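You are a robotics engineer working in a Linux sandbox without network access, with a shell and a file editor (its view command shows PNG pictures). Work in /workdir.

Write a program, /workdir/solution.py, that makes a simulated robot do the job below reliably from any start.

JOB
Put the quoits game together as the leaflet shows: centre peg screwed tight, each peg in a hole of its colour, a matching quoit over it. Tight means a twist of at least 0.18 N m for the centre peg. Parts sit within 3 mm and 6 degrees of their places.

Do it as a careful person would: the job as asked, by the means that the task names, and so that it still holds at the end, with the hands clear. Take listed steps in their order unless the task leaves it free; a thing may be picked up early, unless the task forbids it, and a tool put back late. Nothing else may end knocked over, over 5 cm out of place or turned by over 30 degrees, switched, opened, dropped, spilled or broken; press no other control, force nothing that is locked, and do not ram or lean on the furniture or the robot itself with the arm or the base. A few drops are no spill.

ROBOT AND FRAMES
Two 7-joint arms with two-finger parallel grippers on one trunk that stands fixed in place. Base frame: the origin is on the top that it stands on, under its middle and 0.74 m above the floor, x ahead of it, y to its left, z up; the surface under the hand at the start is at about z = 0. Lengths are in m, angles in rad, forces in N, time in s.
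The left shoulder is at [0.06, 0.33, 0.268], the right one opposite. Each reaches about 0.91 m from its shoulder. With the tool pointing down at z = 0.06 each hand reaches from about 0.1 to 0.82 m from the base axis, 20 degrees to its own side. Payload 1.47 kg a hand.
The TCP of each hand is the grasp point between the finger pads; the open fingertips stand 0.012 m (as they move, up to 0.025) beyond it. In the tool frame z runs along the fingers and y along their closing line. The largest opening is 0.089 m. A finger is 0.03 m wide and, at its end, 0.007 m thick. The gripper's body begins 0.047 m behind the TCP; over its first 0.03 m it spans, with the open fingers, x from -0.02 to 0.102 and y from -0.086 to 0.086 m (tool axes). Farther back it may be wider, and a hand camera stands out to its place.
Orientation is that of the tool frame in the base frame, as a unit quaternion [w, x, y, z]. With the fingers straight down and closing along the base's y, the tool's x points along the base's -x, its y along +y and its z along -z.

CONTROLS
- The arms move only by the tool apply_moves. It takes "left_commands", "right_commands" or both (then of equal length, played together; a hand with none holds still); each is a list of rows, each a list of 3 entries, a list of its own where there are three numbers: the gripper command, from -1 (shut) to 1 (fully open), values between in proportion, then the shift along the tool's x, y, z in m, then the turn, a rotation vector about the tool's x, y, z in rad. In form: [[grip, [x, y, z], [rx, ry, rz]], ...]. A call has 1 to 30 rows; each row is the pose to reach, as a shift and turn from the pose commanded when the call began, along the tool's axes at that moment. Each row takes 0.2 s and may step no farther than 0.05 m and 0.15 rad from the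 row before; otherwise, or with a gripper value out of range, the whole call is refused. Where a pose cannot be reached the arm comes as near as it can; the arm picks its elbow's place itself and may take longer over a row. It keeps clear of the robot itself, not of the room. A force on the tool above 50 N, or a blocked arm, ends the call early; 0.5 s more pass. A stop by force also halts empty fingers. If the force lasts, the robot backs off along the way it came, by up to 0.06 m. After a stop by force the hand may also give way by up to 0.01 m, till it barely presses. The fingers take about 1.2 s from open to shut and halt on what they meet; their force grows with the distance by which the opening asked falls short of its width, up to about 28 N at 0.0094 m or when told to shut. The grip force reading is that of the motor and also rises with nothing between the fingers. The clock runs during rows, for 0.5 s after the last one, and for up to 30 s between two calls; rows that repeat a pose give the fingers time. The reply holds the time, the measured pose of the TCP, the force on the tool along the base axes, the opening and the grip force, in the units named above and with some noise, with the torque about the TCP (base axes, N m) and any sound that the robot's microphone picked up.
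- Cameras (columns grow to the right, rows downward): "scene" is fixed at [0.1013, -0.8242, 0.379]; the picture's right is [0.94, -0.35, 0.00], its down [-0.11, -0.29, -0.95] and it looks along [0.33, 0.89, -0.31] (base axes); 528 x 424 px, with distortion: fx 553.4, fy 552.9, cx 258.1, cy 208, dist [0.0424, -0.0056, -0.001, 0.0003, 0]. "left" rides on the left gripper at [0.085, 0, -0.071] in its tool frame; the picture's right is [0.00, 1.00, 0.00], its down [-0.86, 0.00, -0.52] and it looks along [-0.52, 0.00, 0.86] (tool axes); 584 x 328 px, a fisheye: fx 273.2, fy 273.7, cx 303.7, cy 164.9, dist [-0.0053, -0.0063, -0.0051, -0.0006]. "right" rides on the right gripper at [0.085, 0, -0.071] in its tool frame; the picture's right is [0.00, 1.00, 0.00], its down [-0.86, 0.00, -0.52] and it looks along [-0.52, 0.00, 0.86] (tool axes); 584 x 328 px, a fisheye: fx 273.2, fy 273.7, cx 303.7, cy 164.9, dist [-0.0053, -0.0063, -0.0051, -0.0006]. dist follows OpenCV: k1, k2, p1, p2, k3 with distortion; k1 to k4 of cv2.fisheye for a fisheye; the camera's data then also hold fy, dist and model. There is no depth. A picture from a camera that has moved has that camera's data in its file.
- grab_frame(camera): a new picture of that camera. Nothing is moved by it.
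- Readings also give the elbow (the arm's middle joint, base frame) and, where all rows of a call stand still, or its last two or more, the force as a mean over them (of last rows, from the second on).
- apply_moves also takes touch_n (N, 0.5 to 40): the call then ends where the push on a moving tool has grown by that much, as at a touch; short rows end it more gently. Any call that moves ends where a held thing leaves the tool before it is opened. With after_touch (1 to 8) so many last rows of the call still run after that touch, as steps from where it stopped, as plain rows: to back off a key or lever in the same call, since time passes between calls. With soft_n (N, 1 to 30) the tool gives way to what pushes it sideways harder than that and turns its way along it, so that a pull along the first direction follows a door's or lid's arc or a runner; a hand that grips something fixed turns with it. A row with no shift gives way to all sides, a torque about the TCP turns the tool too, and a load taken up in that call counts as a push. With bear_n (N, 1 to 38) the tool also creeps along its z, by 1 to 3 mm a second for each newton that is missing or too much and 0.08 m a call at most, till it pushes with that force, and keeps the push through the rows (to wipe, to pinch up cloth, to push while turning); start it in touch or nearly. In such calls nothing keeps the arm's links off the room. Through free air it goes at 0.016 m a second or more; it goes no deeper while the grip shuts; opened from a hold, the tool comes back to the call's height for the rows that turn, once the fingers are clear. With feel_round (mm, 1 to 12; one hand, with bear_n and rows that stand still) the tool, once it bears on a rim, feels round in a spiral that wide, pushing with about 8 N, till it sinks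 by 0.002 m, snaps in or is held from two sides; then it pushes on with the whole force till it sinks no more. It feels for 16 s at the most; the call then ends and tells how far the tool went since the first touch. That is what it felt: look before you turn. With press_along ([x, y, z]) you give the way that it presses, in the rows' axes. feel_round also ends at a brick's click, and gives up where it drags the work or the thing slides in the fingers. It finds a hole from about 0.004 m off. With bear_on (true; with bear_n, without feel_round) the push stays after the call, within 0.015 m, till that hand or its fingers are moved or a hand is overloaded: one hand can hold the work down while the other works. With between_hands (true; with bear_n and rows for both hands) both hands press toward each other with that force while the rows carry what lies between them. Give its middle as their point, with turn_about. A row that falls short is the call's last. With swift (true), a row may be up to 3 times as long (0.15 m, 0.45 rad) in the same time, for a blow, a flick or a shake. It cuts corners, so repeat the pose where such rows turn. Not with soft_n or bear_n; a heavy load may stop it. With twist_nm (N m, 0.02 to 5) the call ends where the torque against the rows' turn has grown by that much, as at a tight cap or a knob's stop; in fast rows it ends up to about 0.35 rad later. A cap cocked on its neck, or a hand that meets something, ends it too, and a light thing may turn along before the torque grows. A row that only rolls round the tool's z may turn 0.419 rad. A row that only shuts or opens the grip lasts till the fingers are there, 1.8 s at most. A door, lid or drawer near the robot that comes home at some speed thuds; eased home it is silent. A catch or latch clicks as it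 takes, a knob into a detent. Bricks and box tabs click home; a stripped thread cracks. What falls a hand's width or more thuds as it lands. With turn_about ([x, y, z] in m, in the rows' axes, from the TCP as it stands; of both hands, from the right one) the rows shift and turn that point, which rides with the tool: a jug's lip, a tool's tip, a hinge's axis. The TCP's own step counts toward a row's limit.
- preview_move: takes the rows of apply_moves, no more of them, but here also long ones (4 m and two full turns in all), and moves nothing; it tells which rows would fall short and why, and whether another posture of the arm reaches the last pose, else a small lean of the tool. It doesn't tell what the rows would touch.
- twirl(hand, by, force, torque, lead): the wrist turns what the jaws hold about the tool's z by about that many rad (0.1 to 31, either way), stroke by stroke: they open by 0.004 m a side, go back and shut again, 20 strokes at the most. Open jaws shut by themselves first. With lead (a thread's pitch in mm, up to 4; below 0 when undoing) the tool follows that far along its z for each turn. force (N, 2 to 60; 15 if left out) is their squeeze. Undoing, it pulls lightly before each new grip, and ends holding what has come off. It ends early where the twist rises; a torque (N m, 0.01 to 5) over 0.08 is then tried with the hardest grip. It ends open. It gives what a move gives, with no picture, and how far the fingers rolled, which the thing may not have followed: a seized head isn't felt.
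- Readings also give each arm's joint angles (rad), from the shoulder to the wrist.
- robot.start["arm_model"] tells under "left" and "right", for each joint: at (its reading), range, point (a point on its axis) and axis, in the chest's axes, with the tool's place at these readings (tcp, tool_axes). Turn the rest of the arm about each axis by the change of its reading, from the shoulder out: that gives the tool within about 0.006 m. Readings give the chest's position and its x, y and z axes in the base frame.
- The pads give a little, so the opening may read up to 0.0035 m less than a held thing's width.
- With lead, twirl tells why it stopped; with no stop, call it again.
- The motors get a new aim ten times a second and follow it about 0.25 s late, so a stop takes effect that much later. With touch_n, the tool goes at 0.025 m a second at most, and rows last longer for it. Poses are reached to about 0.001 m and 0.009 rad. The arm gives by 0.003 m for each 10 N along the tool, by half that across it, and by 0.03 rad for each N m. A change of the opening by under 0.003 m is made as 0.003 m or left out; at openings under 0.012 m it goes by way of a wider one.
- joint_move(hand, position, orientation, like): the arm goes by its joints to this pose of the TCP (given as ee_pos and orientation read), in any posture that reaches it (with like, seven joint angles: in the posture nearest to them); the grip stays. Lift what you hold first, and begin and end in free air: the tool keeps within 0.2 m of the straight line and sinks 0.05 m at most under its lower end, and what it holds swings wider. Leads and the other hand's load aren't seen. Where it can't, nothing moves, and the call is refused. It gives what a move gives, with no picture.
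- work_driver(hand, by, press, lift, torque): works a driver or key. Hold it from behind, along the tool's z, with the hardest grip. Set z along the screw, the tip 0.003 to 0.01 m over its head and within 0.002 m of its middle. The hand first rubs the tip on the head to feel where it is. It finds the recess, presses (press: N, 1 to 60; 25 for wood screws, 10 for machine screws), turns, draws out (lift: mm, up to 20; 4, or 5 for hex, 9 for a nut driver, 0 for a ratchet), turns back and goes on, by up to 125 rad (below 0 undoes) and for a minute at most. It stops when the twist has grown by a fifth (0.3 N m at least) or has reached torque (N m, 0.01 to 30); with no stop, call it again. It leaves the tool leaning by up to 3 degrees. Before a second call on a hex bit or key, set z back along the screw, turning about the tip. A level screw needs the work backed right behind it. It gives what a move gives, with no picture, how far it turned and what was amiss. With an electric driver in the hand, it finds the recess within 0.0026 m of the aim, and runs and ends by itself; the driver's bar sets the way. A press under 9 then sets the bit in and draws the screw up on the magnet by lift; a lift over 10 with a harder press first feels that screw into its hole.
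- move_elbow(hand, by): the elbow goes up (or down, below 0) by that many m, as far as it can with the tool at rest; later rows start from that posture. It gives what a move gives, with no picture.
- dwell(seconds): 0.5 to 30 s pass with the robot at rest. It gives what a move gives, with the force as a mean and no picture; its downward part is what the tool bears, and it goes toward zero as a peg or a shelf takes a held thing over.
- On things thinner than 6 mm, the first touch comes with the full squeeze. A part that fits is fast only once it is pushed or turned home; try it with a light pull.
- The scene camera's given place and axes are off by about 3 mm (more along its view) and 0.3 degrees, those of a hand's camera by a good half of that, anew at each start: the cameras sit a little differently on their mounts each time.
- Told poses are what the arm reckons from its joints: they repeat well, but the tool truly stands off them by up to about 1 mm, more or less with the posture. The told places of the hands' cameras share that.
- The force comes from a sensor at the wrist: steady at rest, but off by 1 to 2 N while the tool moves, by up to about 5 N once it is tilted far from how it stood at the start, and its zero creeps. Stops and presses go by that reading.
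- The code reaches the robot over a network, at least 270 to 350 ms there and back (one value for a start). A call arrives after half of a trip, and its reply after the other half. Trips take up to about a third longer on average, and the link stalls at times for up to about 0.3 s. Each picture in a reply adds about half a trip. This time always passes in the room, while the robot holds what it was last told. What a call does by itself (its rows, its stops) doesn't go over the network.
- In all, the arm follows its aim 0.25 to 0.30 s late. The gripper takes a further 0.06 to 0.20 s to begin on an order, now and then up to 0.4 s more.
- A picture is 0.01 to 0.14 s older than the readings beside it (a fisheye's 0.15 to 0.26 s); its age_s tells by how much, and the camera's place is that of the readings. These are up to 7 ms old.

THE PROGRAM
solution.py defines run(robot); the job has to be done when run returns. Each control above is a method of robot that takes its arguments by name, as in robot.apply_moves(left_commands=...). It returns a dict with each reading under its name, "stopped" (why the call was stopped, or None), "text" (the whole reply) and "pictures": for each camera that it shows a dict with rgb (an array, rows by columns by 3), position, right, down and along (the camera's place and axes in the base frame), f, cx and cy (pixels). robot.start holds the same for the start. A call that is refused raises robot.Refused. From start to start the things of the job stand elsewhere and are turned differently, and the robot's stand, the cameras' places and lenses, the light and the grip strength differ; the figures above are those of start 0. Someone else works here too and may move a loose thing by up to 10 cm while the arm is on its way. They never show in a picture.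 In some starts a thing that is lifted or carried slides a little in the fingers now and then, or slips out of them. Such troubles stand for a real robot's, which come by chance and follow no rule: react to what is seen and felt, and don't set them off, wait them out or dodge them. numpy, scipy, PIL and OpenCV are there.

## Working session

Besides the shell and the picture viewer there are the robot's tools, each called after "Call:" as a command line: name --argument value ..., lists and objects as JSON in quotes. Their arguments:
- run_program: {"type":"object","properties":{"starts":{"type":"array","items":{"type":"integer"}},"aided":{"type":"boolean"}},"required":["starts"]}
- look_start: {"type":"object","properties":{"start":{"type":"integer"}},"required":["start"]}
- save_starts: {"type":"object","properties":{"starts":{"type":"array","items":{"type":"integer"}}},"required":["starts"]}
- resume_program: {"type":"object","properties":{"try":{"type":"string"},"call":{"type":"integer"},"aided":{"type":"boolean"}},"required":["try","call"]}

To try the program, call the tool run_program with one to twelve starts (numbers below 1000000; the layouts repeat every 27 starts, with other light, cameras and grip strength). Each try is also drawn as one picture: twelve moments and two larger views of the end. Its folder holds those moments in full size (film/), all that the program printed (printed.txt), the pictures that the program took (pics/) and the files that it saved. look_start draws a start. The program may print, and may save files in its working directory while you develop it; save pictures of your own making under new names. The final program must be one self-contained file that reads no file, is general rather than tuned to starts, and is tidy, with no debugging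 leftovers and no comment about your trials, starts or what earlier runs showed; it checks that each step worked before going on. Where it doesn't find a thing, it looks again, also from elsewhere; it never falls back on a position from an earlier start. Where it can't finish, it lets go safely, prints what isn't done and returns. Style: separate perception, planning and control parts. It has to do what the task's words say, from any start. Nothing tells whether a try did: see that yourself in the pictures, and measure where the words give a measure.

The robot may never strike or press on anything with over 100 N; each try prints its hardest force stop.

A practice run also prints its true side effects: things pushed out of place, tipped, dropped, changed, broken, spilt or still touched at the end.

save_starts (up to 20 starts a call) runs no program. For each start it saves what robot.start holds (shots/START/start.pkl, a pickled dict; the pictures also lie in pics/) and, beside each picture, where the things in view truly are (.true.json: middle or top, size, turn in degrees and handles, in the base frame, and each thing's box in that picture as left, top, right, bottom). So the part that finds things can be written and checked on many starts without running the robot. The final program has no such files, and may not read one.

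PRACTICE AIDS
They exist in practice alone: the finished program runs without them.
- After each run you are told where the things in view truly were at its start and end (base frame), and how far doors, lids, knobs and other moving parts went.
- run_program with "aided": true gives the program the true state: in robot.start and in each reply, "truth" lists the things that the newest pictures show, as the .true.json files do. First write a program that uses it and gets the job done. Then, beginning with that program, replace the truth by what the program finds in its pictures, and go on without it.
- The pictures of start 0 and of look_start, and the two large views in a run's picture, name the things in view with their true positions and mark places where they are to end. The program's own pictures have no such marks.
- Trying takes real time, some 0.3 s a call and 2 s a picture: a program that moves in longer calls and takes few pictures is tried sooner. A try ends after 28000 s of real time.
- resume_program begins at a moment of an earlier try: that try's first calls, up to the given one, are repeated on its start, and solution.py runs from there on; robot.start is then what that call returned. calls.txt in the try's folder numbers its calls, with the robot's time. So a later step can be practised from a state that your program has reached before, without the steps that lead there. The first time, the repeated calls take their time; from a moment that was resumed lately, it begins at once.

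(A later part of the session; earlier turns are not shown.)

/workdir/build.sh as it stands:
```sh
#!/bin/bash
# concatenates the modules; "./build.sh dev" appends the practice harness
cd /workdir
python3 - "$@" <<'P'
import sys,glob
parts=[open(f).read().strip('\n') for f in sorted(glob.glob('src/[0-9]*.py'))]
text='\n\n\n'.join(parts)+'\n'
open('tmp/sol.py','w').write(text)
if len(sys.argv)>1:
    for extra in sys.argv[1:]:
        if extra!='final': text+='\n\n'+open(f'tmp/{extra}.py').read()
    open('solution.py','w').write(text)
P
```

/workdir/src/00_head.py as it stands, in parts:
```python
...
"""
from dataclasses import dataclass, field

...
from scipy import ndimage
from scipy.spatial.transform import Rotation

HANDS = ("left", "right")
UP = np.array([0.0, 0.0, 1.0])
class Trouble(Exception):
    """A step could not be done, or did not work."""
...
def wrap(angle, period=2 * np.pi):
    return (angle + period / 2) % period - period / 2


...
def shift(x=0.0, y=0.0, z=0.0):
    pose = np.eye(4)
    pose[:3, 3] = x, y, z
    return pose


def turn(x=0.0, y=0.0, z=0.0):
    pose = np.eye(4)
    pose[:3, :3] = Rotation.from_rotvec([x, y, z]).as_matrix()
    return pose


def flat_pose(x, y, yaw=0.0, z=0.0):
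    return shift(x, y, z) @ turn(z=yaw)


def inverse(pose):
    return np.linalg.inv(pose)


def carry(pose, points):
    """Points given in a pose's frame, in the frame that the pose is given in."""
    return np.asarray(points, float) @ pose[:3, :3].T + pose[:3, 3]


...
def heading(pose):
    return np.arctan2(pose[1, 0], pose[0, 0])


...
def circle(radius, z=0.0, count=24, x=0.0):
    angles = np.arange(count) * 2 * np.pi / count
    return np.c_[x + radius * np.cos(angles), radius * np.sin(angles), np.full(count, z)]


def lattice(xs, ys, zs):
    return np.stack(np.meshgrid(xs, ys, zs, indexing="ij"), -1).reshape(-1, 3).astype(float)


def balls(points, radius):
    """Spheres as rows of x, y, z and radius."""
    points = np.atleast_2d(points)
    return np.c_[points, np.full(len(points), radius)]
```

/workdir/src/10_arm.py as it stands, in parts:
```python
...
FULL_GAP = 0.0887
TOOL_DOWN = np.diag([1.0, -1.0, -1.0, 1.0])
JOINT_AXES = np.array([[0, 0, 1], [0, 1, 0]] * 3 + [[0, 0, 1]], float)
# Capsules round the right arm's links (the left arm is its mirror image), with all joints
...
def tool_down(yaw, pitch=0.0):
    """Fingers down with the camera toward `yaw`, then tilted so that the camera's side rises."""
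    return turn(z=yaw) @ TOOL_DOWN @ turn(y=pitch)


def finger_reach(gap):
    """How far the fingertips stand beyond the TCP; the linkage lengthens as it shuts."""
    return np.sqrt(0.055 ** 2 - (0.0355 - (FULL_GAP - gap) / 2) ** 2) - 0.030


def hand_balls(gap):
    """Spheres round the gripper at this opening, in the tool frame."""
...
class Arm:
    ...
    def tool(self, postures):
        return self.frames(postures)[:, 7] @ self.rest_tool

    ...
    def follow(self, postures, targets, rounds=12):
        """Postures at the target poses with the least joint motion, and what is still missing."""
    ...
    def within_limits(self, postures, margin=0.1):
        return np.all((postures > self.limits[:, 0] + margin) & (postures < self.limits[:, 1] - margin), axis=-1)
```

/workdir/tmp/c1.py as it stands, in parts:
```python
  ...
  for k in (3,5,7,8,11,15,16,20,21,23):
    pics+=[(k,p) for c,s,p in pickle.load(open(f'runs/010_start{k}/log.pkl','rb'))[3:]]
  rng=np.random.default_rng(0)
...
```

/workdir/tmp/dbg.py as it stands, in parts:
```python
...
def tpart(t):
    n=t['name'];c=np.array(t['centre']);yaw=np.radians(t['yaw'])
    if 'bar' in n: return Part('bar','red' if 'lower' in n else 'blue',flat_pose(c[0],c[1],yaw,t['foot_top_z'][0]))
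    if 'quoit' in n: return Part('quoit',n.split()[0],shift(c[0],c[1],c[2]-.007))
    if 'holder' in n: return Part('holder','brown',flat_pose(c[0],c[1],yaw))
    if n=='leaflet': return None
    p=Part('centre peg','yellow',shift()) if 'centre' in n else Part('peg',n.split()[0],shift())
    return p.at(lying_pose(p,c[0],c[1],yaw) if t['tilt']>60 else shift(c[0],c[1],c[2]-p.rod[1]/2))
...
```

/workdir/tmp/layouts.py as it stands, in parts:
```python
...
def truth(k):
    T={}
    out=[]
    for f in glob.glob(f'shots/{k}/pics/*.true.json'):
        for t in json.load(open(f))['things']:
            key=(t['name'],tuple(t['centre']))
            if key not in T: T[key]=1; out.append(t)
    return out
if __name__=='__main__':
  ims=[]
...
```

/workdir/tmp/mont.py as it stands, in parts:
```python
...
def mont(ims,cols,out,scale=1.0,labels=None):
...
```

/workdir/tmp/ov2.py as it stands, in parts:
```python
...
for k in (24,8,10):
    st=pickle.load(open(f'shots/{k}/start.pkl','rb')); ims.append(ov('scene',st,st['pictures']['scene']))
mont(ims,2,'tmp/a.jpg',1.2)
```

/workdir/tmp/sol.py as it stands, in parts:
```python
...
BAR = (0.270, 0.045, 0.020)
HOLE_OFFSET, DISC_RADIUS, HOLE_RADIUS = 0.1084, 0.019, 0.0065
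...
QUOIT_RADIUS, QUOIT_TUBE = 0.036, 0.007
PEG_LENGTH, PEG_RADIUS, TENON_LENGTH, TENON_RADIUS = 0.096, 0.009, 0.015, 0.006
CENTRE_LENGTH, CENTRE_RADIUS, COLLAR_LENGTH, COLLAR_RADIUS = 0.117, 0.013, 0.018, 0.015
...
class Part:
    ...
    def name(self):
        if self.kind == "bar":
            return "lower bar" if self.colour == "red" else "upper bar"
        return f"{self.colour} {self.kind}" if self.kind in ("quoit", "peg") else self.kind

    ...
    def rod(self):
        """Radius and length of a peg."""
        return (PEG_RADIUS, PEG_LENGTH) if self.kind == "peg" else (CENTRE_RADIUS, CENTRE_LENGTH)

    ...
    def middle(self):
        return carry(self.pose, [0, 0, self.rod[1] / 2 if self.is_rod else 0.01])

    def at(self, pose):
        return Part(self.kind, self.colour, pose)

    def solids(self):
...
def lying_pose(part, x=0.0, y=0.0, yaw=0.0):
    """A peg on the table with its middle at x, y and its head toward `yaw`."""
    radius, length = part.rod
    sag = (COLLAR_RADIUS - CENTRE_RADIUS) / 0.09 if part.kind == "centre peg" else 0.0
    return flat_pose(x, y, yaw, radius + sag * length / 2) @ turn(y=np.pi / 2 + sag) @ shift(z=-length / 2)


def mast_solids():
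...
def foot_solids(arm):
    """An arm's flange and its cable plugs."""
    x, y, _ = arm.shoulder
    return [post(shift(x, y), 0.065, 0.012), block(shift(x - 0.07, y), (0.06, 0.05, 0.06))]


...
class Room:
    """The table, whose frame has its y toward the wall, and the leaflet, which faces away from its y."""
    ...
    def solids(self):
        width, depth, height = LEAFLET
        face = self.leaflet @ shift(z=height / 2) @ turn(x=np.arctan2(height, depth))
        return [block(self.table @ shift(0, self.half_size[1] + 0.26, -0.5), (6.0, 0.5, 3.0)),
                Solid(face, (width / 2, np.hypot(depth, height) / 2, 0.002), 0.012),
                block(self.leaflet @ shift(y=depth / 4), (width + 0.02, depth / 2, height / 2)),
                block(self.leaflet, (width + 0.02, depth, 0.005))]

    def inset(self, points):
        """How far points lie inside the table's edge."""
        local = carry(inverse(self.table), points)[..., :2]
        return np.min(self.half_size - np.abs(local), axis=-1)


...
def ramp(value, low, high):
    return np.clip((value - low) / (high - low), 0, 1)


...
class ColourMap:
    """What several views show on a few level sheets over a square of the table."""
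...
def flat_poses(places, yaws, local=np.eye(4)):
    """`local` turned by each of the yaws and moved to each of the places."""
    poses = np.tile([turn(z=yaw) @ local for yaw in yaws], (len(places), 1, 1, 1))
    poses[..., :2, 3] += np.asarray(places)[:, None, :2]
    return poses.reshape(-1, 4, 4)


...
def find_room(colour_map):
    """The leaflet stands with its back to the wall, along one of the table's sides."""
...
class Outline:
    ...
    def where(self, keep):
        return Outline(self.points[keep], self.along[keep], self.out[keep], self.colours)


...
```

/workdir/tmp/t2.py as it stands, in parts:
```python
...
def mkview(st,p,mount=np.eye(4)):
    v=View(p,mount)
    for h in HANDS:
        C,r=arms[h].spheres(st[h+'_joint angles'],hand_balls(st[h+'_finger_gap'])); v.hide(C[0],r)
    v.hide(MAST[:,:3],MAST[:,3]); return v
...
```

```bash
cd /workdir; cat > src/60_plan.py <<'E'
# =============================================================================
# PLANNING
# =============================================================================

# ---- Grips ------------------------------------------------------------------

WIDTH = {"bar": BAR[1], "quoit": 2 * QUOIT_TUBE, "peg": 2 * PEG_RADIUS, "centre peg": 2 * CENTRE_RADIUS}
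OPENING = {"bar": 0.066, "quoit": 0.032, "peg": 0.038, "centre peg": 0.046}
RELEASE = {"bar": 0.058, "quoit": 0.024, "peg": 0.032, "centre peg": 0.04}
PALM = 0.047  # how far behind the TCP the gripper's body begins
LIFT = 0.105
NO_BALLS = np.zeros((0, 4))


def low_grip(part, pose, point, yaw, degrees):
    """Fingers on a part that lies on the table, their lowest corner just clear of it."""
    pitch, tip = np.radians(degrees), finger_reach(WIDTH[part.kind])
    axes = tool_down(yaw, pitch)
    x, y, _ = point - carry(axes, [-0.016 * np.clip(degrees / 45, -1, 1), 0, tip])
    return inverse(shift(x, y, 0.002 + tip * np.cos(pitch) + 0.016 * abs(np.sin(pitch))) @ axes) @ pose


def grips_of(part):
    """Ways to hold a part, as (cost, the part's pose in the tool frame), the cheapest first."""
    if part.kind == "bar":  # beside the middle, which has to stay free for the other bar
        grips = [(far + facing + tilt, low_grip(part, shift(), np.array([x, 0, 0]), yaw, degrees))
                 for x, far in ((-0.045, 0), (-0.07, 1.5)) for yaw, facing in ((0, 0), (np.pi, 0.6))
                 for degrees, tilt in ((0, 0), (22, 0.4), (-22, 0.8), (40, 1.2))]
    elif part.kind == "quoit":  # by its wall, tilted so that the hand passes beside the peg
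        grips = [(cost, low_grip(part, shift(), np.array([0, side * QUOIT_RADIUS, 0]), 0, degrees))
                 for degrees, cost in ((45, 0), (35, 0.4), (56, 0.8), (0, 0.9), (20, 1.0), (-22, 1.4)) for side in (1, -1)]
    elif part.lying:  # from the head's side, so that it can be stood up
        pose = lying_pose(part)
        grips = [(cost, low_grip(part, pose, carry(pose, [0, 0, 0.64 * part.rod[1]]), yaw, degrees))
                 for yaw, degrees, cost in ((np.pi, 45, 0), (np.pi, 55, 0.3), (np.pi, 35, 0.6),
                                            (np.pi, 0, 1), (0, 0, 1), (0, 35, 1.5))]
    else:
        grips = [(cost, inverse(shift(z=0.07) @ tool_down(0, np.radians(degrees)) @ shift(z=-0.007)))
                 for degrees, cost in ((0, 0), (18, 0.7), (-18, 1.0), (36, 1.6), (-36, 2.2))]
    return sorted(grips, key=lambda grip: grip[0])


def same_poses(part, pose):
    """The poses in which a part looks the same as in this one, and a cost for each."""
    if part.at(pose).lying:
        return pose @ flat_poses([[0, 0]], [0, -0.25, 0.25]), np.array([0, 1.0, 1.0])
    count = 2 if part.kind == "bar" else 24
    return pose @ flat_poses([[0, 0]], np.arange(count) * 2 * np.pi / count), np.zeros(count)


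def nearest_same(part, goal, pose):
    """The pose that looks like `goal` and takes the least turning from `pose`."""
    relative = inverse(goal) @ pose
    yaw = np.arctan2(relative[1, 0] - relative[0, 1], relative[0, 0] + relative[1, 1])
    return goal @ turn(z=yaw - wrap(yaw, np.pi) if part.kind == "bar" else yaw)


def moved_balls(pose, spheres):
    return np.c_[carry(pose, spheres[:, :3]), spheres[:, 3]]


def grown(spheres, margin):
    return spheres + [0, 0, 0, margin]


def gap_between(centres, radii, others, other_radii):
    """Least gap between each of a stack of sphere sets and another set, or the same stack of sets."""
    squares = (np.sum(centres ** 2, axis=-1)[..., None] + np.sum(others ** 2, axis=-1)[..., None, :]
               - 2 * centres @ np.swapaxes(others, -1, -2))
    return np.min(np.sqrt(np.maximum(squares, 0)) - radii[:, None] - other_radii, axis=(-2, -1))


# ---- Postures and paths -----------------------------------------------------

class Space:
    """The room that one arm has: solids, spheres of the other arm, the table and the arm itself."""
    LINK_MARGIN = 0.01

    def __init__(self, arm, solids, spheres):
        self.arm, self.solids, self.spheres = arm, solids, spheres
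        self.bounds = [np.abs(s.pose[:3, :3]) @ s.half + s.rounding for s in solids]

    def room_for(self, centres, radii):
        room = np.minimum(np.min(centres[..., 2] - radii, axis=1) + 0.02, 0.05)
        low, high = (centres - radii[:, None]).min(axis=1), (centres + radii[:, None]).max(axis=1)
        for solid, bound in zip(self.solids, self.bounds):
            near = np.all((low - 0.05 < solid.pose[:3, 3] + bound) & (high + 0.05 > solid.pose[:3, 3] - bound), axis=1)
            if near.any():
                room[near] = np.minimum(room[near], np.min(solid.distance(centres[near]) - radii, axis=1))
        return np.minimum(room, gap_between(centres, radii, self.spheres[:, :3], self.spheres[:, 3]))

    def hand_room(self, poses, tool_balls):
        """Clearance of the hand alone; its fingertips may come down to the table."""
        centres = tool_balls[:, :3] @ poses[:, :3, :3].transpose(0, 2, 1) + poses[:, None, :3, 3]
        floor = np.min(centres[..., 2] - 1.15 * tool_balls[:, 3], axis=1) + 0.004
        own = self.arm.link_balls[self.arm.ball_link == 0]
        room = np.minimum(self.room_for(centres, tool_balls[:, 3]), gap_between(centres, tool_balls[:, 3], own[:, :3], own[:, 3]))
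        return np.where(floor > 0, room, floor)

    def arm_room(self, postures, tool_balls):
        """Clearance of the links from everything, and of the hand from the links."""
        centres, radii = self.arm.spheres(postures, tool_balls)
        link = np.r_[self.arm.ball_link, np.full(len(tool_balls), 7)]
        moving, outer, inner = (link > 1) & (link < 7), link > 4, link < 3
        own = gap_between(centres[:, outer], radii[outer], centres[:, inner], radii[inner])
        room = self.room_for(centres[:, moving] - 0.02 * UP * (centres[:, moving, 2:] < 0.1), radii[moving])
        return np.minimum(own, room) - self.LINK_MARGIN

    def room(self, postures, tool_balls):
        postures = np.atleast_2d(postures)
        return np.minimum(self.arm_room(postures, tool_balls), self.hand_room(self.arm.tool(postures), tool_balls))


def awkwardness(arm, postures):
    """Cost of postures: a swung elbow, a flipped or straight wrist, a stretched arm, joints near their stops."""
    _, _, twist, elbow, wrist, bend, roll = postures.T
    to_stop = np.minimum(postures - arm.limits[:, 0], arm.limits[:, 1] - postures)
    return (0.7 * twist ** 2 + 0.2 * wrist ** 2 + 0.04 * roll ** 2 + 1.5 * (bend < 0) + 2 * ramp(elbow, 1.2, 0.55)
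            + 2 * ramp(np.abs(bend), 0.45, 0.1) + np.sum(ramp(to_stop, 0.45, 0.1), axis=1))


def find_path(space, start, goal, tool_balls):
    """Postures between which the arm can go straight, in its joints, from start to goal."""
    arm, random = space.arm, np.random.default_rng(0)
    ends = np.array([start, goal])
    nodes = [ends]
    for rise in (0.05, 0.12, 0.22):
        raised, missing = arm.follow(ends, shift(z=rise) @ arm.tool(ends))
        nodes.append(raised[missing < 0.02])
    mixed = start + random.uniform(-0.1, 1.1, (240, 1)) * (goal - start)
    mixed[:160] += random.normal(size=(160, 7)) * [0.35, 0.35, 0.15, 0.4, 0.3, 0.4, 0.6] - [0, 0.25, 0, 0.1, 0, -0.2, 0]
    mixed[160:, 1:6] = [-0.4, 0, 1.3, 0, 1.6] + random.normal(size=(80, 5)) * [0.25, 0.2, 0.35, 0.5, 0.5]
    end_room = np.minimum(space.room(ends, tool_balls) - 0.002, 0.02)
    end_balls = arm.spheres(ends, tool_balls)[0]

    def passable(a, b):
        reach = np.abs(b - a) @ [0.8, 0.8, 0.5, 0.6, 0.3, 0.35, 0.2]
        postures = np.linspace(a, b, int(reach / 0.025) + 2)
        from_ends = np.linalg.norm(arm.spheres(postures, tool_balls)[0][:, None] - end_balls, axis=-1).max(axis=-1)
        needed = np.minimum(np.min(end_room + 0.12 * np.maximum(from_ends - 0.03, 0), axis=1), 0.02)
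        return np.all(space.room(postures, tool_balls) > needed)

    if passable(start, goal):
        return [goal]
    nodes = np.vstack(nodes + [mixed[space.room(mixed, tool_balls) > 0.025]])
    nodes = nodes[(np.arange(len(nodes)) < 2) | arm.within_limits(nodes)]
    lengths = np.linalg.norm((nodes[:, None] - nodes) * [1.5, 1.5, 1, 1, 0.6, 0.6, 0.3], axis=-1) + 0.3
    tried = set()
    while len(tried) < 600:
        before = csgraph.dijkstra(lengths, indices=0, return_predecessors=True)[1]
        if before[1] < 0:
            break
        route = [1]
        while route[0] != 0:
            route.insert(0, before[route[0]])
        for a, b in zip(route, route[1:]):
            if (a, b) not in tried and not passable(nodes[a], nodes[b]):
                lengths[a, b] = lengths[b, a] = 0
            tried |= {(a, b), (b, a)}
            if not lengths[a, b]:
                break
        else:
            return list(nodes[route[1:]])
    return None


def legs_of(arm, start, goal):
    """Splits a joint move so that on each leg the tool stays near its straight line."""
    points = arm.tool(np.linspace(start, goal, 9))[:, :3, 3]
    strays = np.linalg.norm(points - np.linspace(points[0], points[-1], 9), axis=1).max()
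    if strays < 0.1 and points[:, 2].min() > min(points[[0, -1], 2]) - 0.025:
        return [goal]
    return legs_of(arm, start, (start + goal) / 2) + legs_of(arm, (start + goal) / 2, goal)


@dataclass
class Reach:
    """A way for a hand to come straight down to a pose, while the other arm rests in `park`."""
    hand: str
    contact: np.ndarray
    lift: float
    posture: np.ndarray  # above the contact pose by `lift`
    park: np.ndarray
    cost: float
    grip: np.ndarray = None


def other_hand(hand):
    return HANDS[hand == "left"]


def cheapest(reaches):
    return min((reach for reach in reaches if reach), key=lambda reach: reach.cost, default=None)


class Planner:
    """Plans moves among `parts`, from the arms' present `postures`; it keeps both lists by reference."""

    def __init__(self, arms, room, parts, postures):
        self.arms, self.room, self.parts, self.postures = arms, room, parts, postures
        self.fixtures = mast_solids() + room.solids() + [s for arm in arms.values() for s in foot_solids(arm)]
        self.parks = {}
        for hand, arm in arms.items():
            parks = np.array([[yaw, *shape] for yaw in np.linspace(-2.8, 2.8, 17)
                              for shape in ((-0.45, 0, 1.25, 0, 2.1, 0), (0.2, 0, 0.75, 0, 1.5, 0), (-0.3, 0, 1.8, 0, 1.6, 0))])
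            parks = parks[self.space(hand, []).room(parks, hand_balls(FULL_GAP)) > 0.025]
            self.parks[hand] = (parks, *arm.spheres(parks, hand_balls(FULL_GAP)))

    def space(self, hand, parts, other_posture=None):
        """Without a posture, only the column of the other arm counts."""
        other = self.arms[other_hand(hand)]
        if other_posture is None:
            spheres = np.vstack([other.link_balls[other.ball_link == 0], balls(other.shoulder - [[0, 0, 0.06], [0, 0, 0]], 0.07)])
        else:
            centres, radii = other.spheres(other_posture, hand_balls(FULL_GAP))
            spheres = np.c_[centres[0], radii + 0.005]
        return Space(self.arms[hand], self.fixtures + [s for part in parts for s in part.solids()], spheres)

    def others(self, part):
        return [other for other in self.parts if other is not part]

    def park_beside(self, hand, trail, tool_balls):
        """A rest for the other arm, clear of these postures: the present one if that will do."""
        other = other_hand(hand)
        parks, centres, radii = self.parks[other]
        own, own_radii = self.arms[hand].spheres(trail, tool_balls)
        gaps = np.min([gap_between(centres, radii, step, own_radii) for step in own], axis=0)
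        effort = np.abs(parks - self.postures[other]).sum(axis=1)
        outward = np.abs(self.arms[other].tool(parks)[:, 1, 3])
        best = np.argmin(np.where(effort < 0.7, -1.0, 0.15 * effort - outward) + 6 * ramp(gaps, 0.1, 0.02) + 99 * (gaps < 0.02))
        return parks[best] if gaps[best] >= 0.02 else None

    def reach(self, hand, contacts, costs, gaps, parts, load=NO_BALLS, lifts=(LIFT,), spin=0.0):
        """The cheapest of the contact poses that the hand can come down to, or None.

        `gaps` are the openings that the hand will have there, `load` the spheres of what it takes
        or brings, and `spin` how far it will roll each way about its z.
        """
        arm, space = self.arms[hand], self.space(hand, parts)
        empty = np.vstack([hand_balls(gap) for gap in gaps])
        laden = np.vstack([empty, load])
        postures, index = arm.postures(contacts, (0, 0.35, -0.35, 0.75, -0.75, 1.2, -1.2))
        best = None
        for extra, lift in enumerate(lifts if len(index) else ()):
            room = np.full(len(contacts), -1.0)
            alive = np.unique(index)
            room[alive] = space.hand_room(contacts[alive], empty)
            heights = np.linspace(0, lift, int(lift / 0.02) + 1)[1:]
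            for height in heights:
                alive = alive[room[alive] > 0.002]
                if len(alive):
                    raised = shift(z=height) @ contacts[alive]
                    room[alive] = np.minimum(room[alive], space.hand_room(raised, laden if height > 0.03 else empty))
            totals = (costs[index] + 0.8 * extra + 2 * ramp(room[index], 0.014, 0.002) + awkwardness(arm, postures)
                      + 0.04 * np.abs(postures - self.postures[hand]).sum(axis=1) + 2 * bool(spin) * np.abs(postures[:, 6]))
            order = [k for k in np.argsort(totals) if room[index[k]] > 0.002]
            if order:
                order = np.array(order)[space.arm_room(postures[order], empty) > 0]
            for k in order[:12]:
                if best and best.cost <= totals[k]:
                    break
                contact = contacts[index[k]]
                ways = [[shift(z=height) @ contact for height in np.linspace(0, lift, 3)]]
                ways += [[contact @ turn(z=roll) for roll in np.linspace(0, side * spin, 7)] for side in (1, -1) if spin]
                trails = [self.trail(space, postures[k], way, empty) for way in ways]
                park = None if any(t is None for t in trails) else self.park_beside(hand, np.vstack(trails), laden)
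                if park is not None:
                    tight = ramp(space.arm_room(np.vstack(trails), empty).min(), 0.02, 0)
                    best = cheapest([best, Reach(hand, contact, lift, trails[0][-1], park, totals[k] + tight)])
        return best

    @staticmethod
    def trail(space, posture, poses, tool_balls):
        """The postures that the arm passes when its rows lead through these poses, if it has room."""
        trail = []
        for pose in poses:
            (reached,), missing = space.arm.follow(posture, pose)
            if missing[0] > 0.001 or (trail and np.abs(reached - posture)[:6].max() > 0.7):
                return None
            posture = reached
            trail.append(posture)
        trail = np.array(trail)
        fine = space.arm.within_limits(trail).all() and trail[:, 3].min() > 0.55 and space.room(trail, tool_balls).min() > 0
        return trail if fine else None

    def picking(self, hand, part, grip, parts=None):
        poses, costs = same_poses(part, part.pose)
        on_a_peg = part.kind == "quoit" and part.pose[2, 3] > 0.01
        reach = self.reach(hand, poses @ inverse(grip), costs, (OPENING[part.kind], WIDTH[part.kind]),
                           self.others(part) if parts is None else parts, moved_balls(grip, part.balls()),
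                           (LIFT,) if on_a_peg else (LIFT, 0.06))
        return reach and replace(reach, grip=grip)

    def placing(self, hand, part, grip, goals, parts=None, spin=0.0):
        poses, costs = map(np.concatenate, zip(*(same_poses(part, goal) for goal in goals)))
        reach = self.reach(hand, poses @ inverse(grip), costs, (RELEASE[part.kind],),
                           self.others(part) if parts is None else parts, moved_balls(grip, part.balls()), spin=spin)
        return reach and replace(reach, grip=grip)

    def transfer(self, part, goals, hands=HANDS, spin=0.0):
        """The best way to take a part with which the same hand can bring it to one of the goals."""
        best = None
        for cost, grip in grips_of(part)[:1 if spin else None]:
            for hand in hands:
                if best and best.cost < cost + 0.5:
                    return best
                pick = self.picking(hand, part, grip)
                place = pick and self.placing(hand, part, grip, goals, spin=spin)
                if place:
                    best = cheapest([best, replace(pick, cost=cost + pick.cost + place.cost)])
        return best

    def picking_cost(self, hand, part):
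        """What it costs this hand to take the part, with only tall neighbours in the way."""
        tall = [other for other in self.others(part) if other.kind in ("peg", "holder")]
        for cost, grip in grips_of(part):
            reach = self.picking(hand, part, grip, tall)
            if reach:
                return cost + reach.cost
        return np.inf

    def viewing(self, target, height, hands=HANDS, parts=None, avoid=()):
        """A pose from which a hand's camera has a free view of a point, unlike the eyes in `avoid`."""
        parts = self.parts if parts is None else parts
        poses, costs = [], []
        for yaw in np.arange(12) * np.pi / 6:
            for pitch, cost in ((0.3, 0), (0, 0.2), (0.7, 0.3), (-0.25, 1.0), (1.15, 1.2)):
                for distance in (height, 1.4 * height):
                    poses.append(shift(*target) @ tool_down(yaw, pitch) @ shift(*-(EYE + distance * GAZE)))
                    costs.append(cost + 2 * (distance / height - 1))
        poses, costs = np.array(poses), np.array(costs)
        eyes = poses[:, :3, :3] @ EYE + poses[:, :3, 3]
        sight = eyes[:, None] + np.linspace(0, 0.85, 12)[:, None] * (target - eyes[:, None])
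        for eye in avoid:
            costs = costs + 4 * ramp(np.linalg.norm(eyes - eye, axis=1), 0.15, 0.03)
        reaches = []
        for hand in hands:
            arm = self.arms[hand]
            columns = arm.link_balls[arm.ball_link < 2]
            free = np.minimum(self.space(hand, []).room_for(sight, np.zeros(12)),
                              gap_between(sight, np.zeros(12), columns[:, :3], columns[:, 3])) > 0.012
            if free.any():
                reaches.append(self.reach(hand, poses[free], costs[free], (FULL_GAP,), parts, lifts=(0.0,)))
        return cheapest(reaches)

    def path(self, hand, goal, tool_balls, parts):
        space = self.space(hand, parts, self.postures[other_hand(hand)])
        path = find_path(space, self.postures[hand], goal, tool_balls)
        if path is None:
            raise Trouble(f"the {hand} arm finds no free way")
        return [leg for a, b in zip([self.postures[hand]] + path, path) for leg in legs_of(self.arms[hand], a, b)]
E
cat > src/70_site.py <<'E'
# ---- Where to build, and where to put things aside --------------------------

def sockets(bar):
    """Poses of the two pegs of a bar."""
    return [bar @ shift(side * HOLE_OFFSET, 0, BAR[2] - TENON_LENGTH) for side in (1, -1)]


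def quoit_seat(socket):
    return socket @ shift(z=TENON_LENGTH)


def finished_game(site):
    """All parts of the game, with the lower bar at this pose."""
    bars = [Part("bar", "red", site), Part("bar", "blue", site @ turn(z=np.pi / 2))]
    pegs = [Part("peg", bar.colour, socket) for bar in bars for socket in sockets(bar.pose)]
    quoits = [Part("quoit", peg.colour, quoit_seat(peg.pose)) for peg in pegs]
    return bars + [Part("centre peg", "yellow", site @ shift(z=BAR[2]))] + pegs + quoits


def footprint():
    """Discs that cover the finished game, seen from above."""
    arm = np.array([[0.05, 0, 0, 0.03], [HOLE_OFFSET, 0, 0, QUOIT_RADIUS + QUOIT_TUBE]])
    return np.vstack([moved_balls(turn(z=quarter * np.pi / 2), arm) for quarter in range(4)])


def plan_gap(poses, spheres, others):
    """Gap, seen from above, between `spheres` at each of the poses and other spheres."""
    centres = spheres[:, :3] @ poses[:, :3, :3].transpose(0, 2, 1) + poses[:, None, :3, 3]
    return gap_between(centres[..., :2], spheres[:, 3], others[:, :2], others[:, 3])


def shadow(part):
    """Spheres that cover a part, in the base frame."""
    if part.kind == "holder":
        return moved_balls(part.pose, balls(lattice(np.linspace(-0.08, 0.08, 5), [0], [0]), 0.032))
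    return moved_balls(part.pose, part.balls())


def fixed_shadow(planner):
    """Discs that cover the robot's feet and the leaflet."""
    leaflet = balls(lattice(np.linspace(-0.18, 0.18, 9), [-0.065, 0, 0.065], [0]), 0.04)
    return np.vstack([balls([[0, 0, 0], [-0.06, 0, 0]], 0.07), moved_balls(planner.room.leaflet, leaflet)]
                     + [balls(arm.shoulder, 0.1) for arm in planner.arms.values()])


def in_the_way(site, part, margin=0.02):
    return plan_gap(site[None], footprint(), shadow(part))[0] < margin


def table_places(planner, inset, cell=0.025):
    places = lattice(np.arange(-0.4, 0.9, cell), np.arange(-1.0, 1.0, cell), [0])
    return places[planner.room.inset(places) > inset]


def strain(planner, hand, points):
    """Cost of working at points with the fingers straight down: none at a comfortable distance."""
    shoulder = planner.arms[hand].shoulder[:2]
    distance = np.linalg.norm(points[..., :2] - shoulder, axis=-1)
    way = points[..., None, :2] + np.linspace(0, 0.8, 8)[:, None] * (shoulder - points[..., None, :2])
    past_mast = np.linalg.norm(way - [-0.08, 0], axis=-1).min(axis=-1)
    return (4 * ramp(distance, 0.33, 0.2) ** 2 + 4 * ramp(distance, 0.56, 0.73) ** 2 + 2 * ramp(past_mast, 0.17, 0.08)
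            + 20 * ((distance < 0.2) | (distance > 0.72)))


def site_trouble(planner, site, peg_hands, holder):
    """Cost of the moves at a site, or infinity if a step cannot be done there."""
    game = finished_game(site)
    total = 0.0
    for count, part in reversed(list(enumerate(game))):
        there = holder + (game[:count] if part.kind != "peg" else [p for p in game[:7] if p is not part])
        grips = grips_of(part)[:{"bar": 4, "quoit": 2}.get(part.kind, 1)]
        spin = STROKE / 2 if part.kind == "centre peg" else 0.0
        reach = cheapest(planner.placing(hand, part, grip, [part.pose], there, spin)
                         for hand in (peg_hands if part.kind == "peg" else HANDS) for _, grip in grips)
        if not reach:
            return np.inf
        total += reach.cost
    return total


def choose_site(planner):
    """The pose of the lower bar at which the game is built with the fewest and easiest moves."""
    parts = [part for part in planner.parts if part.kind != "holder"]
    holder = [part for part in planner.parts if part.kind == "holder"]
    lower = next(part for part in parts if part.name == "lower bar")
    effort = {part: {hand: planner.picking_cost(hand, part) for hand in HANDS} for part in parts}
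    sites = np.concatenate([lower.pose[None], flat_poses(table_places(planner, 0.16), np.arange(6) * np.pi / 12)])
    fixed = np.vstack([fixed_shadow(planner)] + [shadow(part) for part in holder])
    room = plan_gap(sites, footprint(), fixed)
    costs = 3 * ramp(room, 0.1, 0.01) ** 2 + 2 * ramp(planner.room.inset(sites[:, :3, 3]), 0.22, 0.16) + 100 * (room < 0.01)
    costs[1:] += 2.0
    holes = circle(HOLE_OFFSET, count=4) @ sites[:, :3, :3].transpose(0, 2, 1) + sites[:, None, :3, 3]
    at_holes = {hand: strain(planner, hand, holes).mean(axis=1) for hand in HANDS}
    at_middle = {hand: strain(planner, hand, sites[:, :3, 3]) for hand in HANDS}
    for part in parts:
        work = at_holes if part.kind in ("peg", "quoit") else at_middle
        direct = np.min([work[hand] + min(effort[part][hand], 30) for hand in HANDS], axis=0)
        passed_on = np.minimum(*work.values()) + min(*effort[part].values(), 30) + (25 if part.kind == "peg" else 3)
        costs += np.minimum(direct, passed_on)
        if part is not lower and part.kind != "peg":
            gap = plan_gap(sites, footprint(), shadow(part))
            costs += 2.5 * (gap < 0.02) + 0.7 * ramp(gap, 0.06, 0.02)
    peg_hands = [hand for hand in HANDS if all(effort[part][hand] < np.inf for part in parts if part.kind == "peg")] or HANDS
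    best, best_cost = None, np.inf
    for _ in range(30):
        k = np.argmin(costs)
        if costs[k] + 3 > best_cost or costs[k] == np.inf:
            break
        site = sites[k]
        if k and abs(wrap(heading(site) - heading(lower.pose), np.pi)) > np.pi / 4:
            site = site @ turn(z=np.pi / 2)
        total = costs[k] + 0.4 * site_trouble(planner, site, peg_hands, holder)
        if total < best_cost:
            best, best_cost = site, total
        turned = np.abs(wrap(np.arctan2(sites[:, 1, 0], sites[:, 0, 0]) - heading(site), np.pi / 2))
        costs[(np.linalg.norm(sites[:, :2, 3] - site[:2, 3], axis=1) < 0.04) & (turned < 0.3)] = np.inf
    if best is None:
        raise Trouble("there is no place on the table at which both arms can build the game")
    return best


def free_spots(planner, part, site, hands, upright=False):
    """Poses on the bare table, clear of the game's place, at which these hands can work on a part."""
    places = table_places(planner, 0.07)
    local = lying_pose(part) if part.is_rod and not upright else np.eye(4)
    turns = 1 if part.kind == "quoit" or upright else 12
    poses = flat_poses(places, np.arange(turns) * (np.pi if part.kind == "bar" else 2 * np.pi) / turns, local)
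    taken = np.vstack([fixed_shadow(planner), moved_balls(site, footprint())] + [shadow(p) for p in planner.others(part)])
    middles = poses[:, :3, :3] @ carry(inverse(part.pose), part.middle) + poses[:, :3, 3]
    costs = sum(strain(planner, hand, middles) for hand in hands) + np.linalg.norm(middles - part.middle, axis=1)
    costs += 0.5 * np.linalg.norm(middles - site[:3, 3], axis=1)
    poses, middles, costs = (array[costs < 25] for array in (poses, middles, costs))
    room = plan_gap(poses, part.balls(), taken) if len(poses) else np.zeros(0)
    ends = part.balls()[:, :3] @ poses[:, :3, :3].transpose(0, 2, 1) + poses[:, None, :3, 3]
    costs += 3 * ramp(room, 0.08, 0.02) ** 2 + np.where((room > 0.02) & (planner.room.inset(ends).min(axis=1) > 0.04), 0, np.inf)
    for _ in range(12):
        if not len(costs) or costs.min() == np.inf:
            return
        best = np.argmin(costs)
        yield poses[best]
        costs[np.linalg.norm(middles - middles[best], axis=1) < 0.05] = np.inf
E
python3 - <<'E'
s=open('src/00_head.py').read()
s=s.replace('import dataclass, field','import dataclass, field, replace').replace('from scipy.spatial','from scipy.sparse import csgraph\nfrom scipy.spatial')
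open('src/00_head.py','w').write(s)
s=open('src/10_arm.py').read()
s=s.replace('JOINT_AXES =','EYE = np.array([0.085, 0.0, -0.071])  # the hand camera, in the tool frame\nGAZE = np.array([-0.64, 0.0, 0.77])  # a way in which it sees past the fingertips\nJOINT_AXES =',1).replace('[-0.64, 0.0, 0.77]','[-0.36, 0.0, 0.93]')
open('src/10_arm.py','w').write(s)
s=open('src/60_plan.py').read()
s=s.replace('LIFT = 0.105\n','LIFT = 0.105\nSTROKE = 4.4  # how far the wrist turns the centre peg at a time\n')
open('src/60_plan.py','w').write(s)
E
./build.sh; cat > tmp/t5.py <<'E'
from dbg import *
from layouts import truth
ims=[]
def setup(k):
    st=pickle.load(open(f'shots/{k}/start.pkl','rb')); T=truth(k)
    parts=[p for p in map(tpart,T) if p]
    if not any(p.kind=='holder' for p in parts):
        P=np.array([p.middle for p in parts if p.kind=='peg']); d=P[0]-P[1]; parts.append(Part('holder','brown',flat_pose(*P.mean(0)[:2],np.arctan2(d[1],d[0]))))
    try: L=pickle.load(open(f'runs/010_start{k}/log.pkl','rb'))
    except: L=[(c,st,p) for c,p in st['pictures'].items()]
    lf=[t for t in T if t['name']=='leaflet']
    if len(L)>3: room=find_room(ColourMap([mkview(s,p) for c,s,p in L],(0.25,0),0.95,0.004))
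    else:
        t=lf[0]; yaw=np.radians(t['yaw']); 
        if np.array([-np.sin(yaw),np.cos(yaw)])@(np.array(t['centre'][:2])-np.mean([p.middle[:2] for p in parts],0))<0: yaw+=np.pi
        leaf=flat_pose(*t['centre'][:2],yaw); ty=np.round(yaw/(np.pi/4))*np.pi/4
        room=Room(flat_pose(*t['centre'][:2],ty)@shift(0,.11-.407),np.array([.62,.407]),leaf)
    return st,Planner(arms,room,parts,{h:np.array(st[h+'_joint angles']) for h in HANDS})
def plot(pl,site=None,extra=()):
    S=230; im=np.full((400,400,3),255,np.uint8); P=lambda x,y:(int(200-y*S),int(270-x*S))
    sq=np.array([[1,1,0],[1,-1,0],[-1,-1,0],[-1,1,0]]); r=pl.room
    cv2.polylines(im,[np.array([P(*p[:2]) for p in carry(r.table,sq*[*r.half_size,0])])],True,(0,120,0),1)
    col=dict(red=(0,0,255),blue=(255,0,0),yellow=(0,180,220),brown=(60,90,130))
    for b in fixed_shadow(pl): cv2.circle(im,P(*b[:2]),int(b[3]*S),(170,170,170),-1)
    if site is not None:
        for b in moved_balls(site,footprint()): cv2.circle(im,P(*b[:2]),int(b[3]*S),(150,255,150),-1)
    for p in list(pl.parts)[::-1]+list(extra):
        for b in shadow(p): cv2.circle(im,P(*b[:2]),max(1,int(b[3]*S)),col[p.colour],1)
    cv2.rectangle(im,(0,0),(399,399),(0,0,0),1); return im
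if __name__=='__main__':
  for k in map(int,sys.argv[1:]):
    st,pl=setup(k); t=time.time()
    try: site=choose_site(pl)
    except Trouble as e: site=None; print(e)
    t=time.time()-t
    print(k,'t%.0f'%t,'parks',[len(pl.parks[h][0]) for h in HANDS],'start room',[pl.space(h,pl.parts,pl.postures[other_hand(h)]).room(pl.postures[h]+np.linspace(-3,3,13)[:,None]*np.eye(7)[6],hand_balls(FULL_GAP)).min().round(3).item() for h in HANDS],' '.join('%s:%s'%(p.name[:1]+p.name.split()[-1][:1],'/'.join('%.1f'%pl.picking_cost(h,p) for h in HANDS).replace('inf','-')) for p in pl.parts if p.kind!='holder'),flush=True)
    ims.append(plot(pl,site))
  mont(ims,5,'tmp/a%s.png'%sys.argv[1],labels=sys.argv[1:])
E
export OMP_NUM_THREADS=1 OPENBLAS_NUM_THREADS=1; (python3 tmp/t5.py 0 1 2 3 4 5 6 7 8 9 10 11 12 13 14 > tmp/o1.txt 2>&1 & python3 tmp/t5.py 15 16 17 18 19 20 21 22 23 24 25 26 > tmp/o2.txt 2>&1; wait); cat tmp/o1.txt tmp/o2.txt
```

```text
there is no place on the table at which both arms can build the game
0 t1 parks [42, 42] start room [0.04, 0.04] lb:0.4/0.2 ub:0.7/2.4 bp:2.9/1.8 bq:0.7/1.6 rp:3.2/0.9 rq:0.7/1.0 rp:2.9/0.5 rq:0.5/0.5 bp:2.5/0.2 bq:0.6/0.7 cp:2.0/2.1
there is no place on the table at which both arms can build the game
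1 t1 parks [42, 42] start room [0.04, 0.04] lb:0.4/3.0 ub:6.5/2.4 bp:0.1/- bq:0.7/0.6 rp:0.4/- rq:0.6/1.4 rp:0.7/- rq:0.7/0.4 bp:0.9/2.3 bq:0.6/0.6 cp:1.7/1.8
there is no place on the table at which both arms can build the game
2 t1 parks [42, 25] start room [0.04, 0.04] lb:1.3/0.2 ub:0.4/- bp:0.2/- bq:0.7/0.4 rp:0.2/- rq:1.3/0.5 rp:0.2/- rq:1.0/0.5 bp:0.2/- bq:0.7/1.6 cp:1.9/0.7
there is no place on the table at which both arms can build the game
3 t1 parks [42, 42] start room [0.04, 0.04] lb:0.2/1.5 ub:0.2/1.5 bp:0.2/0.2 bq:0.6/1.8 rp:0.2/0.2 rq:-/0.5 rp:0.2/0.2 rq:2.6/0.5 bp:0.2/0.2 bq:-/0.5 cp:1.9/0.8
there is no place on the table at which both arms can build the game
4 t1 parks [42, 42] start room [0.04, 0.04] lb:0.3/0.2 ub:2.1/0.2 bp:0.8/0.2 bq:0.7/1.1 rp:0.5/0.2 rq:-/0.9 rp:0.2/0.2 rq:0.7/2.2 bp:0.2/0.2 bq:-/0.6 cp:3.6/3.1
there is no place on the table at which both arms can build the game
5 t1 parks [42, 25] start room [0.04, 0.04] lb:0.3/0.2 ub:0.7/1.3 bp:0.2/1.8 bq:1.5/0.4 rp:0.2/0.9 rq:3.0/3.0 rp:0.2/0.4 rq:0.7/0.7 bp:0.2/0.2 bq:0.8/0.4 cp:0.9/-
there is no place on the table at which both arms can build the game
6 t1 parks [42, 42] start room [0.04, 0.04] lb:1.9/0.1 ub:1.1/- bp:0.1/- bq:0.8/0.7 rp:0.1/- rq:0.7/0.8 rp:0.1/- rq:0.8/0.4 bp:0.1/- bq:0.7/0.4 cp:0.8/1.0
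there is no place on the table at which both arms can build the game
7 t1 parks [42, 42] start room [0.04, 0.04] lb:2.6/0.3 ub:2.5/0.9 bp:0.5/- bq:0.7/0.4 rp:0.9/- rq:0.7/0.7 rp:1.7/5.5 rq:0.6/0.4 bp:2.9/2.1 bq:0.6/1.4 cp:0.8/-
there is no place on the table at which both arms can build the game
8 t1 parks [25, 42] start room [0.04, 0.04] lb:0.2/1.2 ub:1.8/3.0 bp:1.0/0.3 bq:0.7/0.8 rp:1.5/1.2 rq:-/0.6 rp:0.3/0.3 rq:0.5/1.0 bp:0.2/0.4 bq:-/0.7 cp:1.6/1.9
there is no place on the table at which both arms can build the game
9 t1 parks [42, 23] start room [0.04, 0.04] lb:0.3/0.2 ub:1.6/0.6 bp:0.2/- bq:1.1/0.4 rp:0.2/- rq:1.4/0.4 rp:0.2/3.7 rq:0.8/0.4 bp:0.2/3.2 bq:0.6/1.5 cp:0.8/-
there is no place on the table at which both arms can build the game
10 t1 parks [42, 21] start room [0.04, 0.04] lb:0.7/0.2 ub:0.4/- bp:0.2/- bq:1.3/0.5 rp:0.2/- rq:1.4/1.2 rp:0.2/4.9 rq:1.5/0.4 bp:0.2/2.1 bq:0.8/1.9 cp:0.7/0.7
there is no place on the table at which both arms can build the game
11 t1 parks [4, 42] start room [-0.008, 0.04] lb:0.8/0.4 ub:0.3/1.1 bp:1.4/0.2 bq:0.7/1.6 rp:0.3/0.2 rq:-/1.2 rp:0.2/0.3 rq:0.5/0.6 bp:0.2/0.3 bq:-/1.7 cp:3.2/1.1
there is no place on the table at which both arms can build the game
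12 t1 parks [42, 23] start room [0.04, 0.04] lb:1.7/0.2 ub:0.8/- bp:0.2/- bq:0.6/0.6 rp:0.2/- rq:2.1/0.9 rp:0.2/- rq:0.7/0.5 bp:0.2/- bq:0.7/1.5 cp:1.9/-
there is no place on the table at which both arms can build the game
13 t1 parks [41, 41] start room [0.04, 0.04] lb:2.7/0.2 ub:1.8/- bp:0.2/- bq:0.9/0.4 rp:0.3/- rq:0.7/1.0 rp:0.6/3.0 rq:0.5/0.6 bp:0.9/1.4 bq:0.7/1.3 cp:3.8/2.9
there is no place on the table at which both arms can build the game
14 t1 parks [42, 42] start room [0.04, 0.04] lb:0.8/0.2 ub:4.3/- bp:0.2/- bq:0.5/0.4 rp:0.3/- rq:0.7/1.4 rp:0.6/4.9 rq:1.0/0.5 bp:0.8/2.2 bq:0.5/0.7 cp:1.1/-
there is no place on the table at which both arms can build the game
15 t1 parks [39, 39] start room [0.04, 0.03] lb:2.3/0.2 ub:6.2/5.6 bp:1.7/- bq:1.7/0.4 rp:3.1/4.4 rq:0.9/2.1 rp:4.4/4.0 rq:0.6/0.9 bp:4.3/1.1 bq:2.5/2.7 cp:2.2/1.5
there is no place on the table at which both arms can build the game
16 t1 parks [29, 42] start room [0.04, 0.04] lb:2.0/0.8 ub:0.6/0.2 bp:4.9/0.2 bq:0.6/1.5 rp:6.1/1.9 rq:0.5/- rp:5.9/2.5 rq:0.9/- bp:5.6/1.6 bq:0.5/- cp:0.9/2.0
there is no place on the table at which both arms can build the game
17 t1 parks [42, 25] start room [0.04, 0.04] lb:0.7/0.2 ub:1.1/0.9 bp:0.2/- bq:1.5/0.4 rp:0.2/- rq:0.8/0.5 rp:0.2/- rq:0.6/0.6 bp:0.2/- bq:0.7/0.8 cp:2.4/3.0
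there is no place on the table at which both arms can build the game
18 t1 parks [42, 25] start room [0.04, 0.04] lb:0.7/0.2 ub:0.6/3.0 bp:0.2/- bq:1.3/0.4 rp:0.2/- rq:1.3/0.4 rp:0.2/- rq:0.6/0.6 bp:0.2/3.0 bq:0.7/1.0 cp:1.8/-
there is no place on the table at which both arms can build the game
19 t1 parks [42, 42] start room [0.04, 0.04] lb:0.4/1.5 ub:0.3/2.0 bp:0.4/0.2 bq:1.7/1.7 rp:0.2/0.2 rq:-/0.9 rp:0.2/0.2 rq:2.2/0.5 bp:0.2/0.6 bq:-/0.5 cp:0.7/0.7
there is no place on the table at which both arms can build the game
20 t1 parks [42, 23] start room [0.04, 0.04] lb:0.4/0.2 ub:0.2/- bp:0.4/- bq:0.6/0.7 rp:0.2/- rq:1.3/0.5 rp:0.2/- rq:1.1/0.4 bp:0.2/- bq:0.7/1.6 cp:6.7/-
there is no place on the table at which both arms can build the game
21 t1 parks [42, 42] start room [0.04, 0.04] lb:0.4/0.2 ub:2.1/0.2 bp:0.4/3.1 bq:0.6/0.6 rp:0.5/0.9 rq:0.7/0.9 rp:0.6/1.0 rq:0.6/0.5 bp:0.6/0.1 bq:0.7/1.4 cp:0.7/1.7
there is no place on the table at which both arms can build the game
22 t1 parks [42, 42] start room [0.04, 0.04] lb:1.8/1.4 ub:1.9/- bp:0.2/- bq:1.4/0.4 rp:0.2/- rq:0.5/1.0 rp:0.2/- rq:0.5/0.4 bp:0.5/2.6 bq:0.7/1.2 cp:1.9/1.1
there is no place on the table at which both arms can build the game
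23 t1 parks [42, 42] start room [0.04, 0.04] lb:5.8/0.2 ub:1.8/3.3 bp:0.2/- bq:0.6/0.4 rp:0.2/- rq:0.7/1.4 rp:0.5/- rq:0.8/0.7 bp:0.7/2.3 bq:0.7/1.0 cp:2.1/2.7
there is no place on the table at which both arms can build the game
24 t1 parks [42, 25] start room [0.04, 0.04] lb:0.3/0.2 ub:0.6/- bp:0.2/- bq:2.0/0.4 rp:0.2/3.7 rq:1.2/0.4 rp:0.2/3.0 rq:2.1/0.5 bp:0.2/0.9 bq:0.7/1.6 cp:1.1/1.3
there is no place on the table at which both arms can build the game
25 t1 parks [42, 42] start room [0.04, 0.04] lb:2.6/0.2 ub:0.5/3.2 bp:0.9/2.7 bq:0.7/2.2 rp:1.1/0.9 rq:0.7/1.0 rp:1.1/1.1 rq:0.6/0.5 bp:1.0/0.2 bq:0.6/0.5 cp:2.8/0.7
there is no place on the table at which both arms can build the game
26 t1 parks [42, 42] start room [0.04, 0.04] lb:1.4/0.2 ub:5.2/- bp:0.2/- bq:2.1/0.4 rp:0.3/- rq:0.7/0.9 rp:0.6/- rq:0.5/0.5 bp:0.9/3.1 bq:0.7/1.3 cp:1.7/1.9
```

```bash
cd /workdir; python3 - <<'E'
s=open('src/60_plan.py').read()
s=s.replace("        room = np.minimum(np.min(centres[..., 2] - radii, axis=1) + 0.02, 0.05)\n","        room = np.full(len(centres), 0.05)\n")
s=s.replace("""        room = self.room_for(centres[:, moving] - 0.02 * UP * (centres[:, moving, 2:] < 0.1), radii[moving])
        return np.minimum(own, room) - self.LINK_MARGIN""","""        floor = np.min(centres[:, moving, 2] - radii[moving], axis=1)
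        return np.min([own, floor, self.room_for(centres[:, moving], radii[moving])], axis=0) - self.LINK_MARGIN""")
s=s.replace("""        return np.where(floor > 0, room, floor)""","""        return np.minimum(room, np.where(floor > 0, floor + 0.012, floor))""")
s=s.replace("""        for cost, grip in grips_of(part):
            reach = self.picking(hand, part, grip, tall)
            if reach:
                return cost + reach.cost
        return np.inf
""","""        best = np.inf
        for cost, grip in grips_of(part):
            reach = cost + 0.5 < best and self.picking(hand, part, grip, tall)
            if reach:
                best = min(best, cost + reach.cost)
        return best
""")
open('src/60_plan.py','w').write(s)
E
./build.sh; cat > tmp/t6.py <<'E'
from t5 import *
st,pl=setup(0); site=flat_pose(.335,-.145,0); game=finished_game(site)
for count,part in enumerate(game):
    there=game[:count] if part.kind!='peg' else [p for p in game[:7] if p is not part]
    out=[]
    for c,grip in grips_of(part)[:6]:
        poses,_=same_poses(part,part.pose); sp=pl.space('right',there)
        r=pl.placing('right',part,grip,[part.pose],there,2.2 if part.kind=='centre peg' else 0)
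        out.append('%.1f:%s'%(1000*sp.hand_room(poses@inverse(grip),hand_balls(RELEASE[part.kind])).max(),r and round(r.cost,1)))
    print(part.name,out)
q=game[-1]; grip=grips_of(q)[0][1]; B=hand_balls(RELEASE['quoit']); B2=moved_balls(inverse(grip),B)
peg=Part('peg','red',shift(z=-.015)).solids()[0]; d=peg.distance(B2[:,:3])-B2[:,3]; print(np.c_[B,d][np.argsort(d)[:6]].round(4))
E
python3 tmp/t6.py
```

```text
lower bar ['18.9:0.6', '20.0:0.8', '18.9:0.4', '20.0:0.2', '20.0:1.0', '20.1:0.8']
upper bar ['5.5:2.2', '1.9:None', '5.5:1.9', '6.7:1.5', '6.7:1.8', '3.4:2.7']
centre peg ['44.8:0.4', '42.4:2.3', '42.4:0.3', '40.5:3.7', '40.5:0.2']
red peg ['37.0:0.2', '33.9:0.3', '33.9:0.1', '32.5:0.4', '32.5:0.1']
red peg ['37.0:1.0', '33.9:0.8', '33.9:0.2', '32.5:0.8', '32.5:0.2']
blue peg ['37.0:0.2', '33.9:0.3', '33.9:0.2', '32.5:0.4', '32.5:0.1']
blue peg ['37.0:0.7', '33.9:0.4', '33.9:0.2', '32.5:0.5', '32.5:0.2']
red quoit ['-0.6:None', '-0.6:None', '-4.0:None', '-4.0:None', '0.5:None', '0.5:None']
red quoit ['-0.6:None', '-0.6:None', '-4.0:None', '-4.0:None', '0.5:None', '0.5:None']
blue quoit ['-0.6:None', '-0.6:None', '-4.0:None', '-4.0:None', '0.5:None', '0.5:None']
blue quoit ['-0.6:None', '-0.6:None', '-4.0:None', '-4.0:None', '0.5:None', '0.5:None']
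[[ 0.      0.024  -0.0161  0.013  -0.0006]
 [ 0.009   0.0185 -0.0051  0.008   0.0009]
 [ 0.009   0.0185  0.0089  0.008   0.0016]
 [-0.009   0.0185  0.0089  0.008   0.0016]
 [ 0.      0.0353 -0.0251  0.01    0.0051]
 [-0.009   0.0185 -0.0051  0.008   0.0069]]
```

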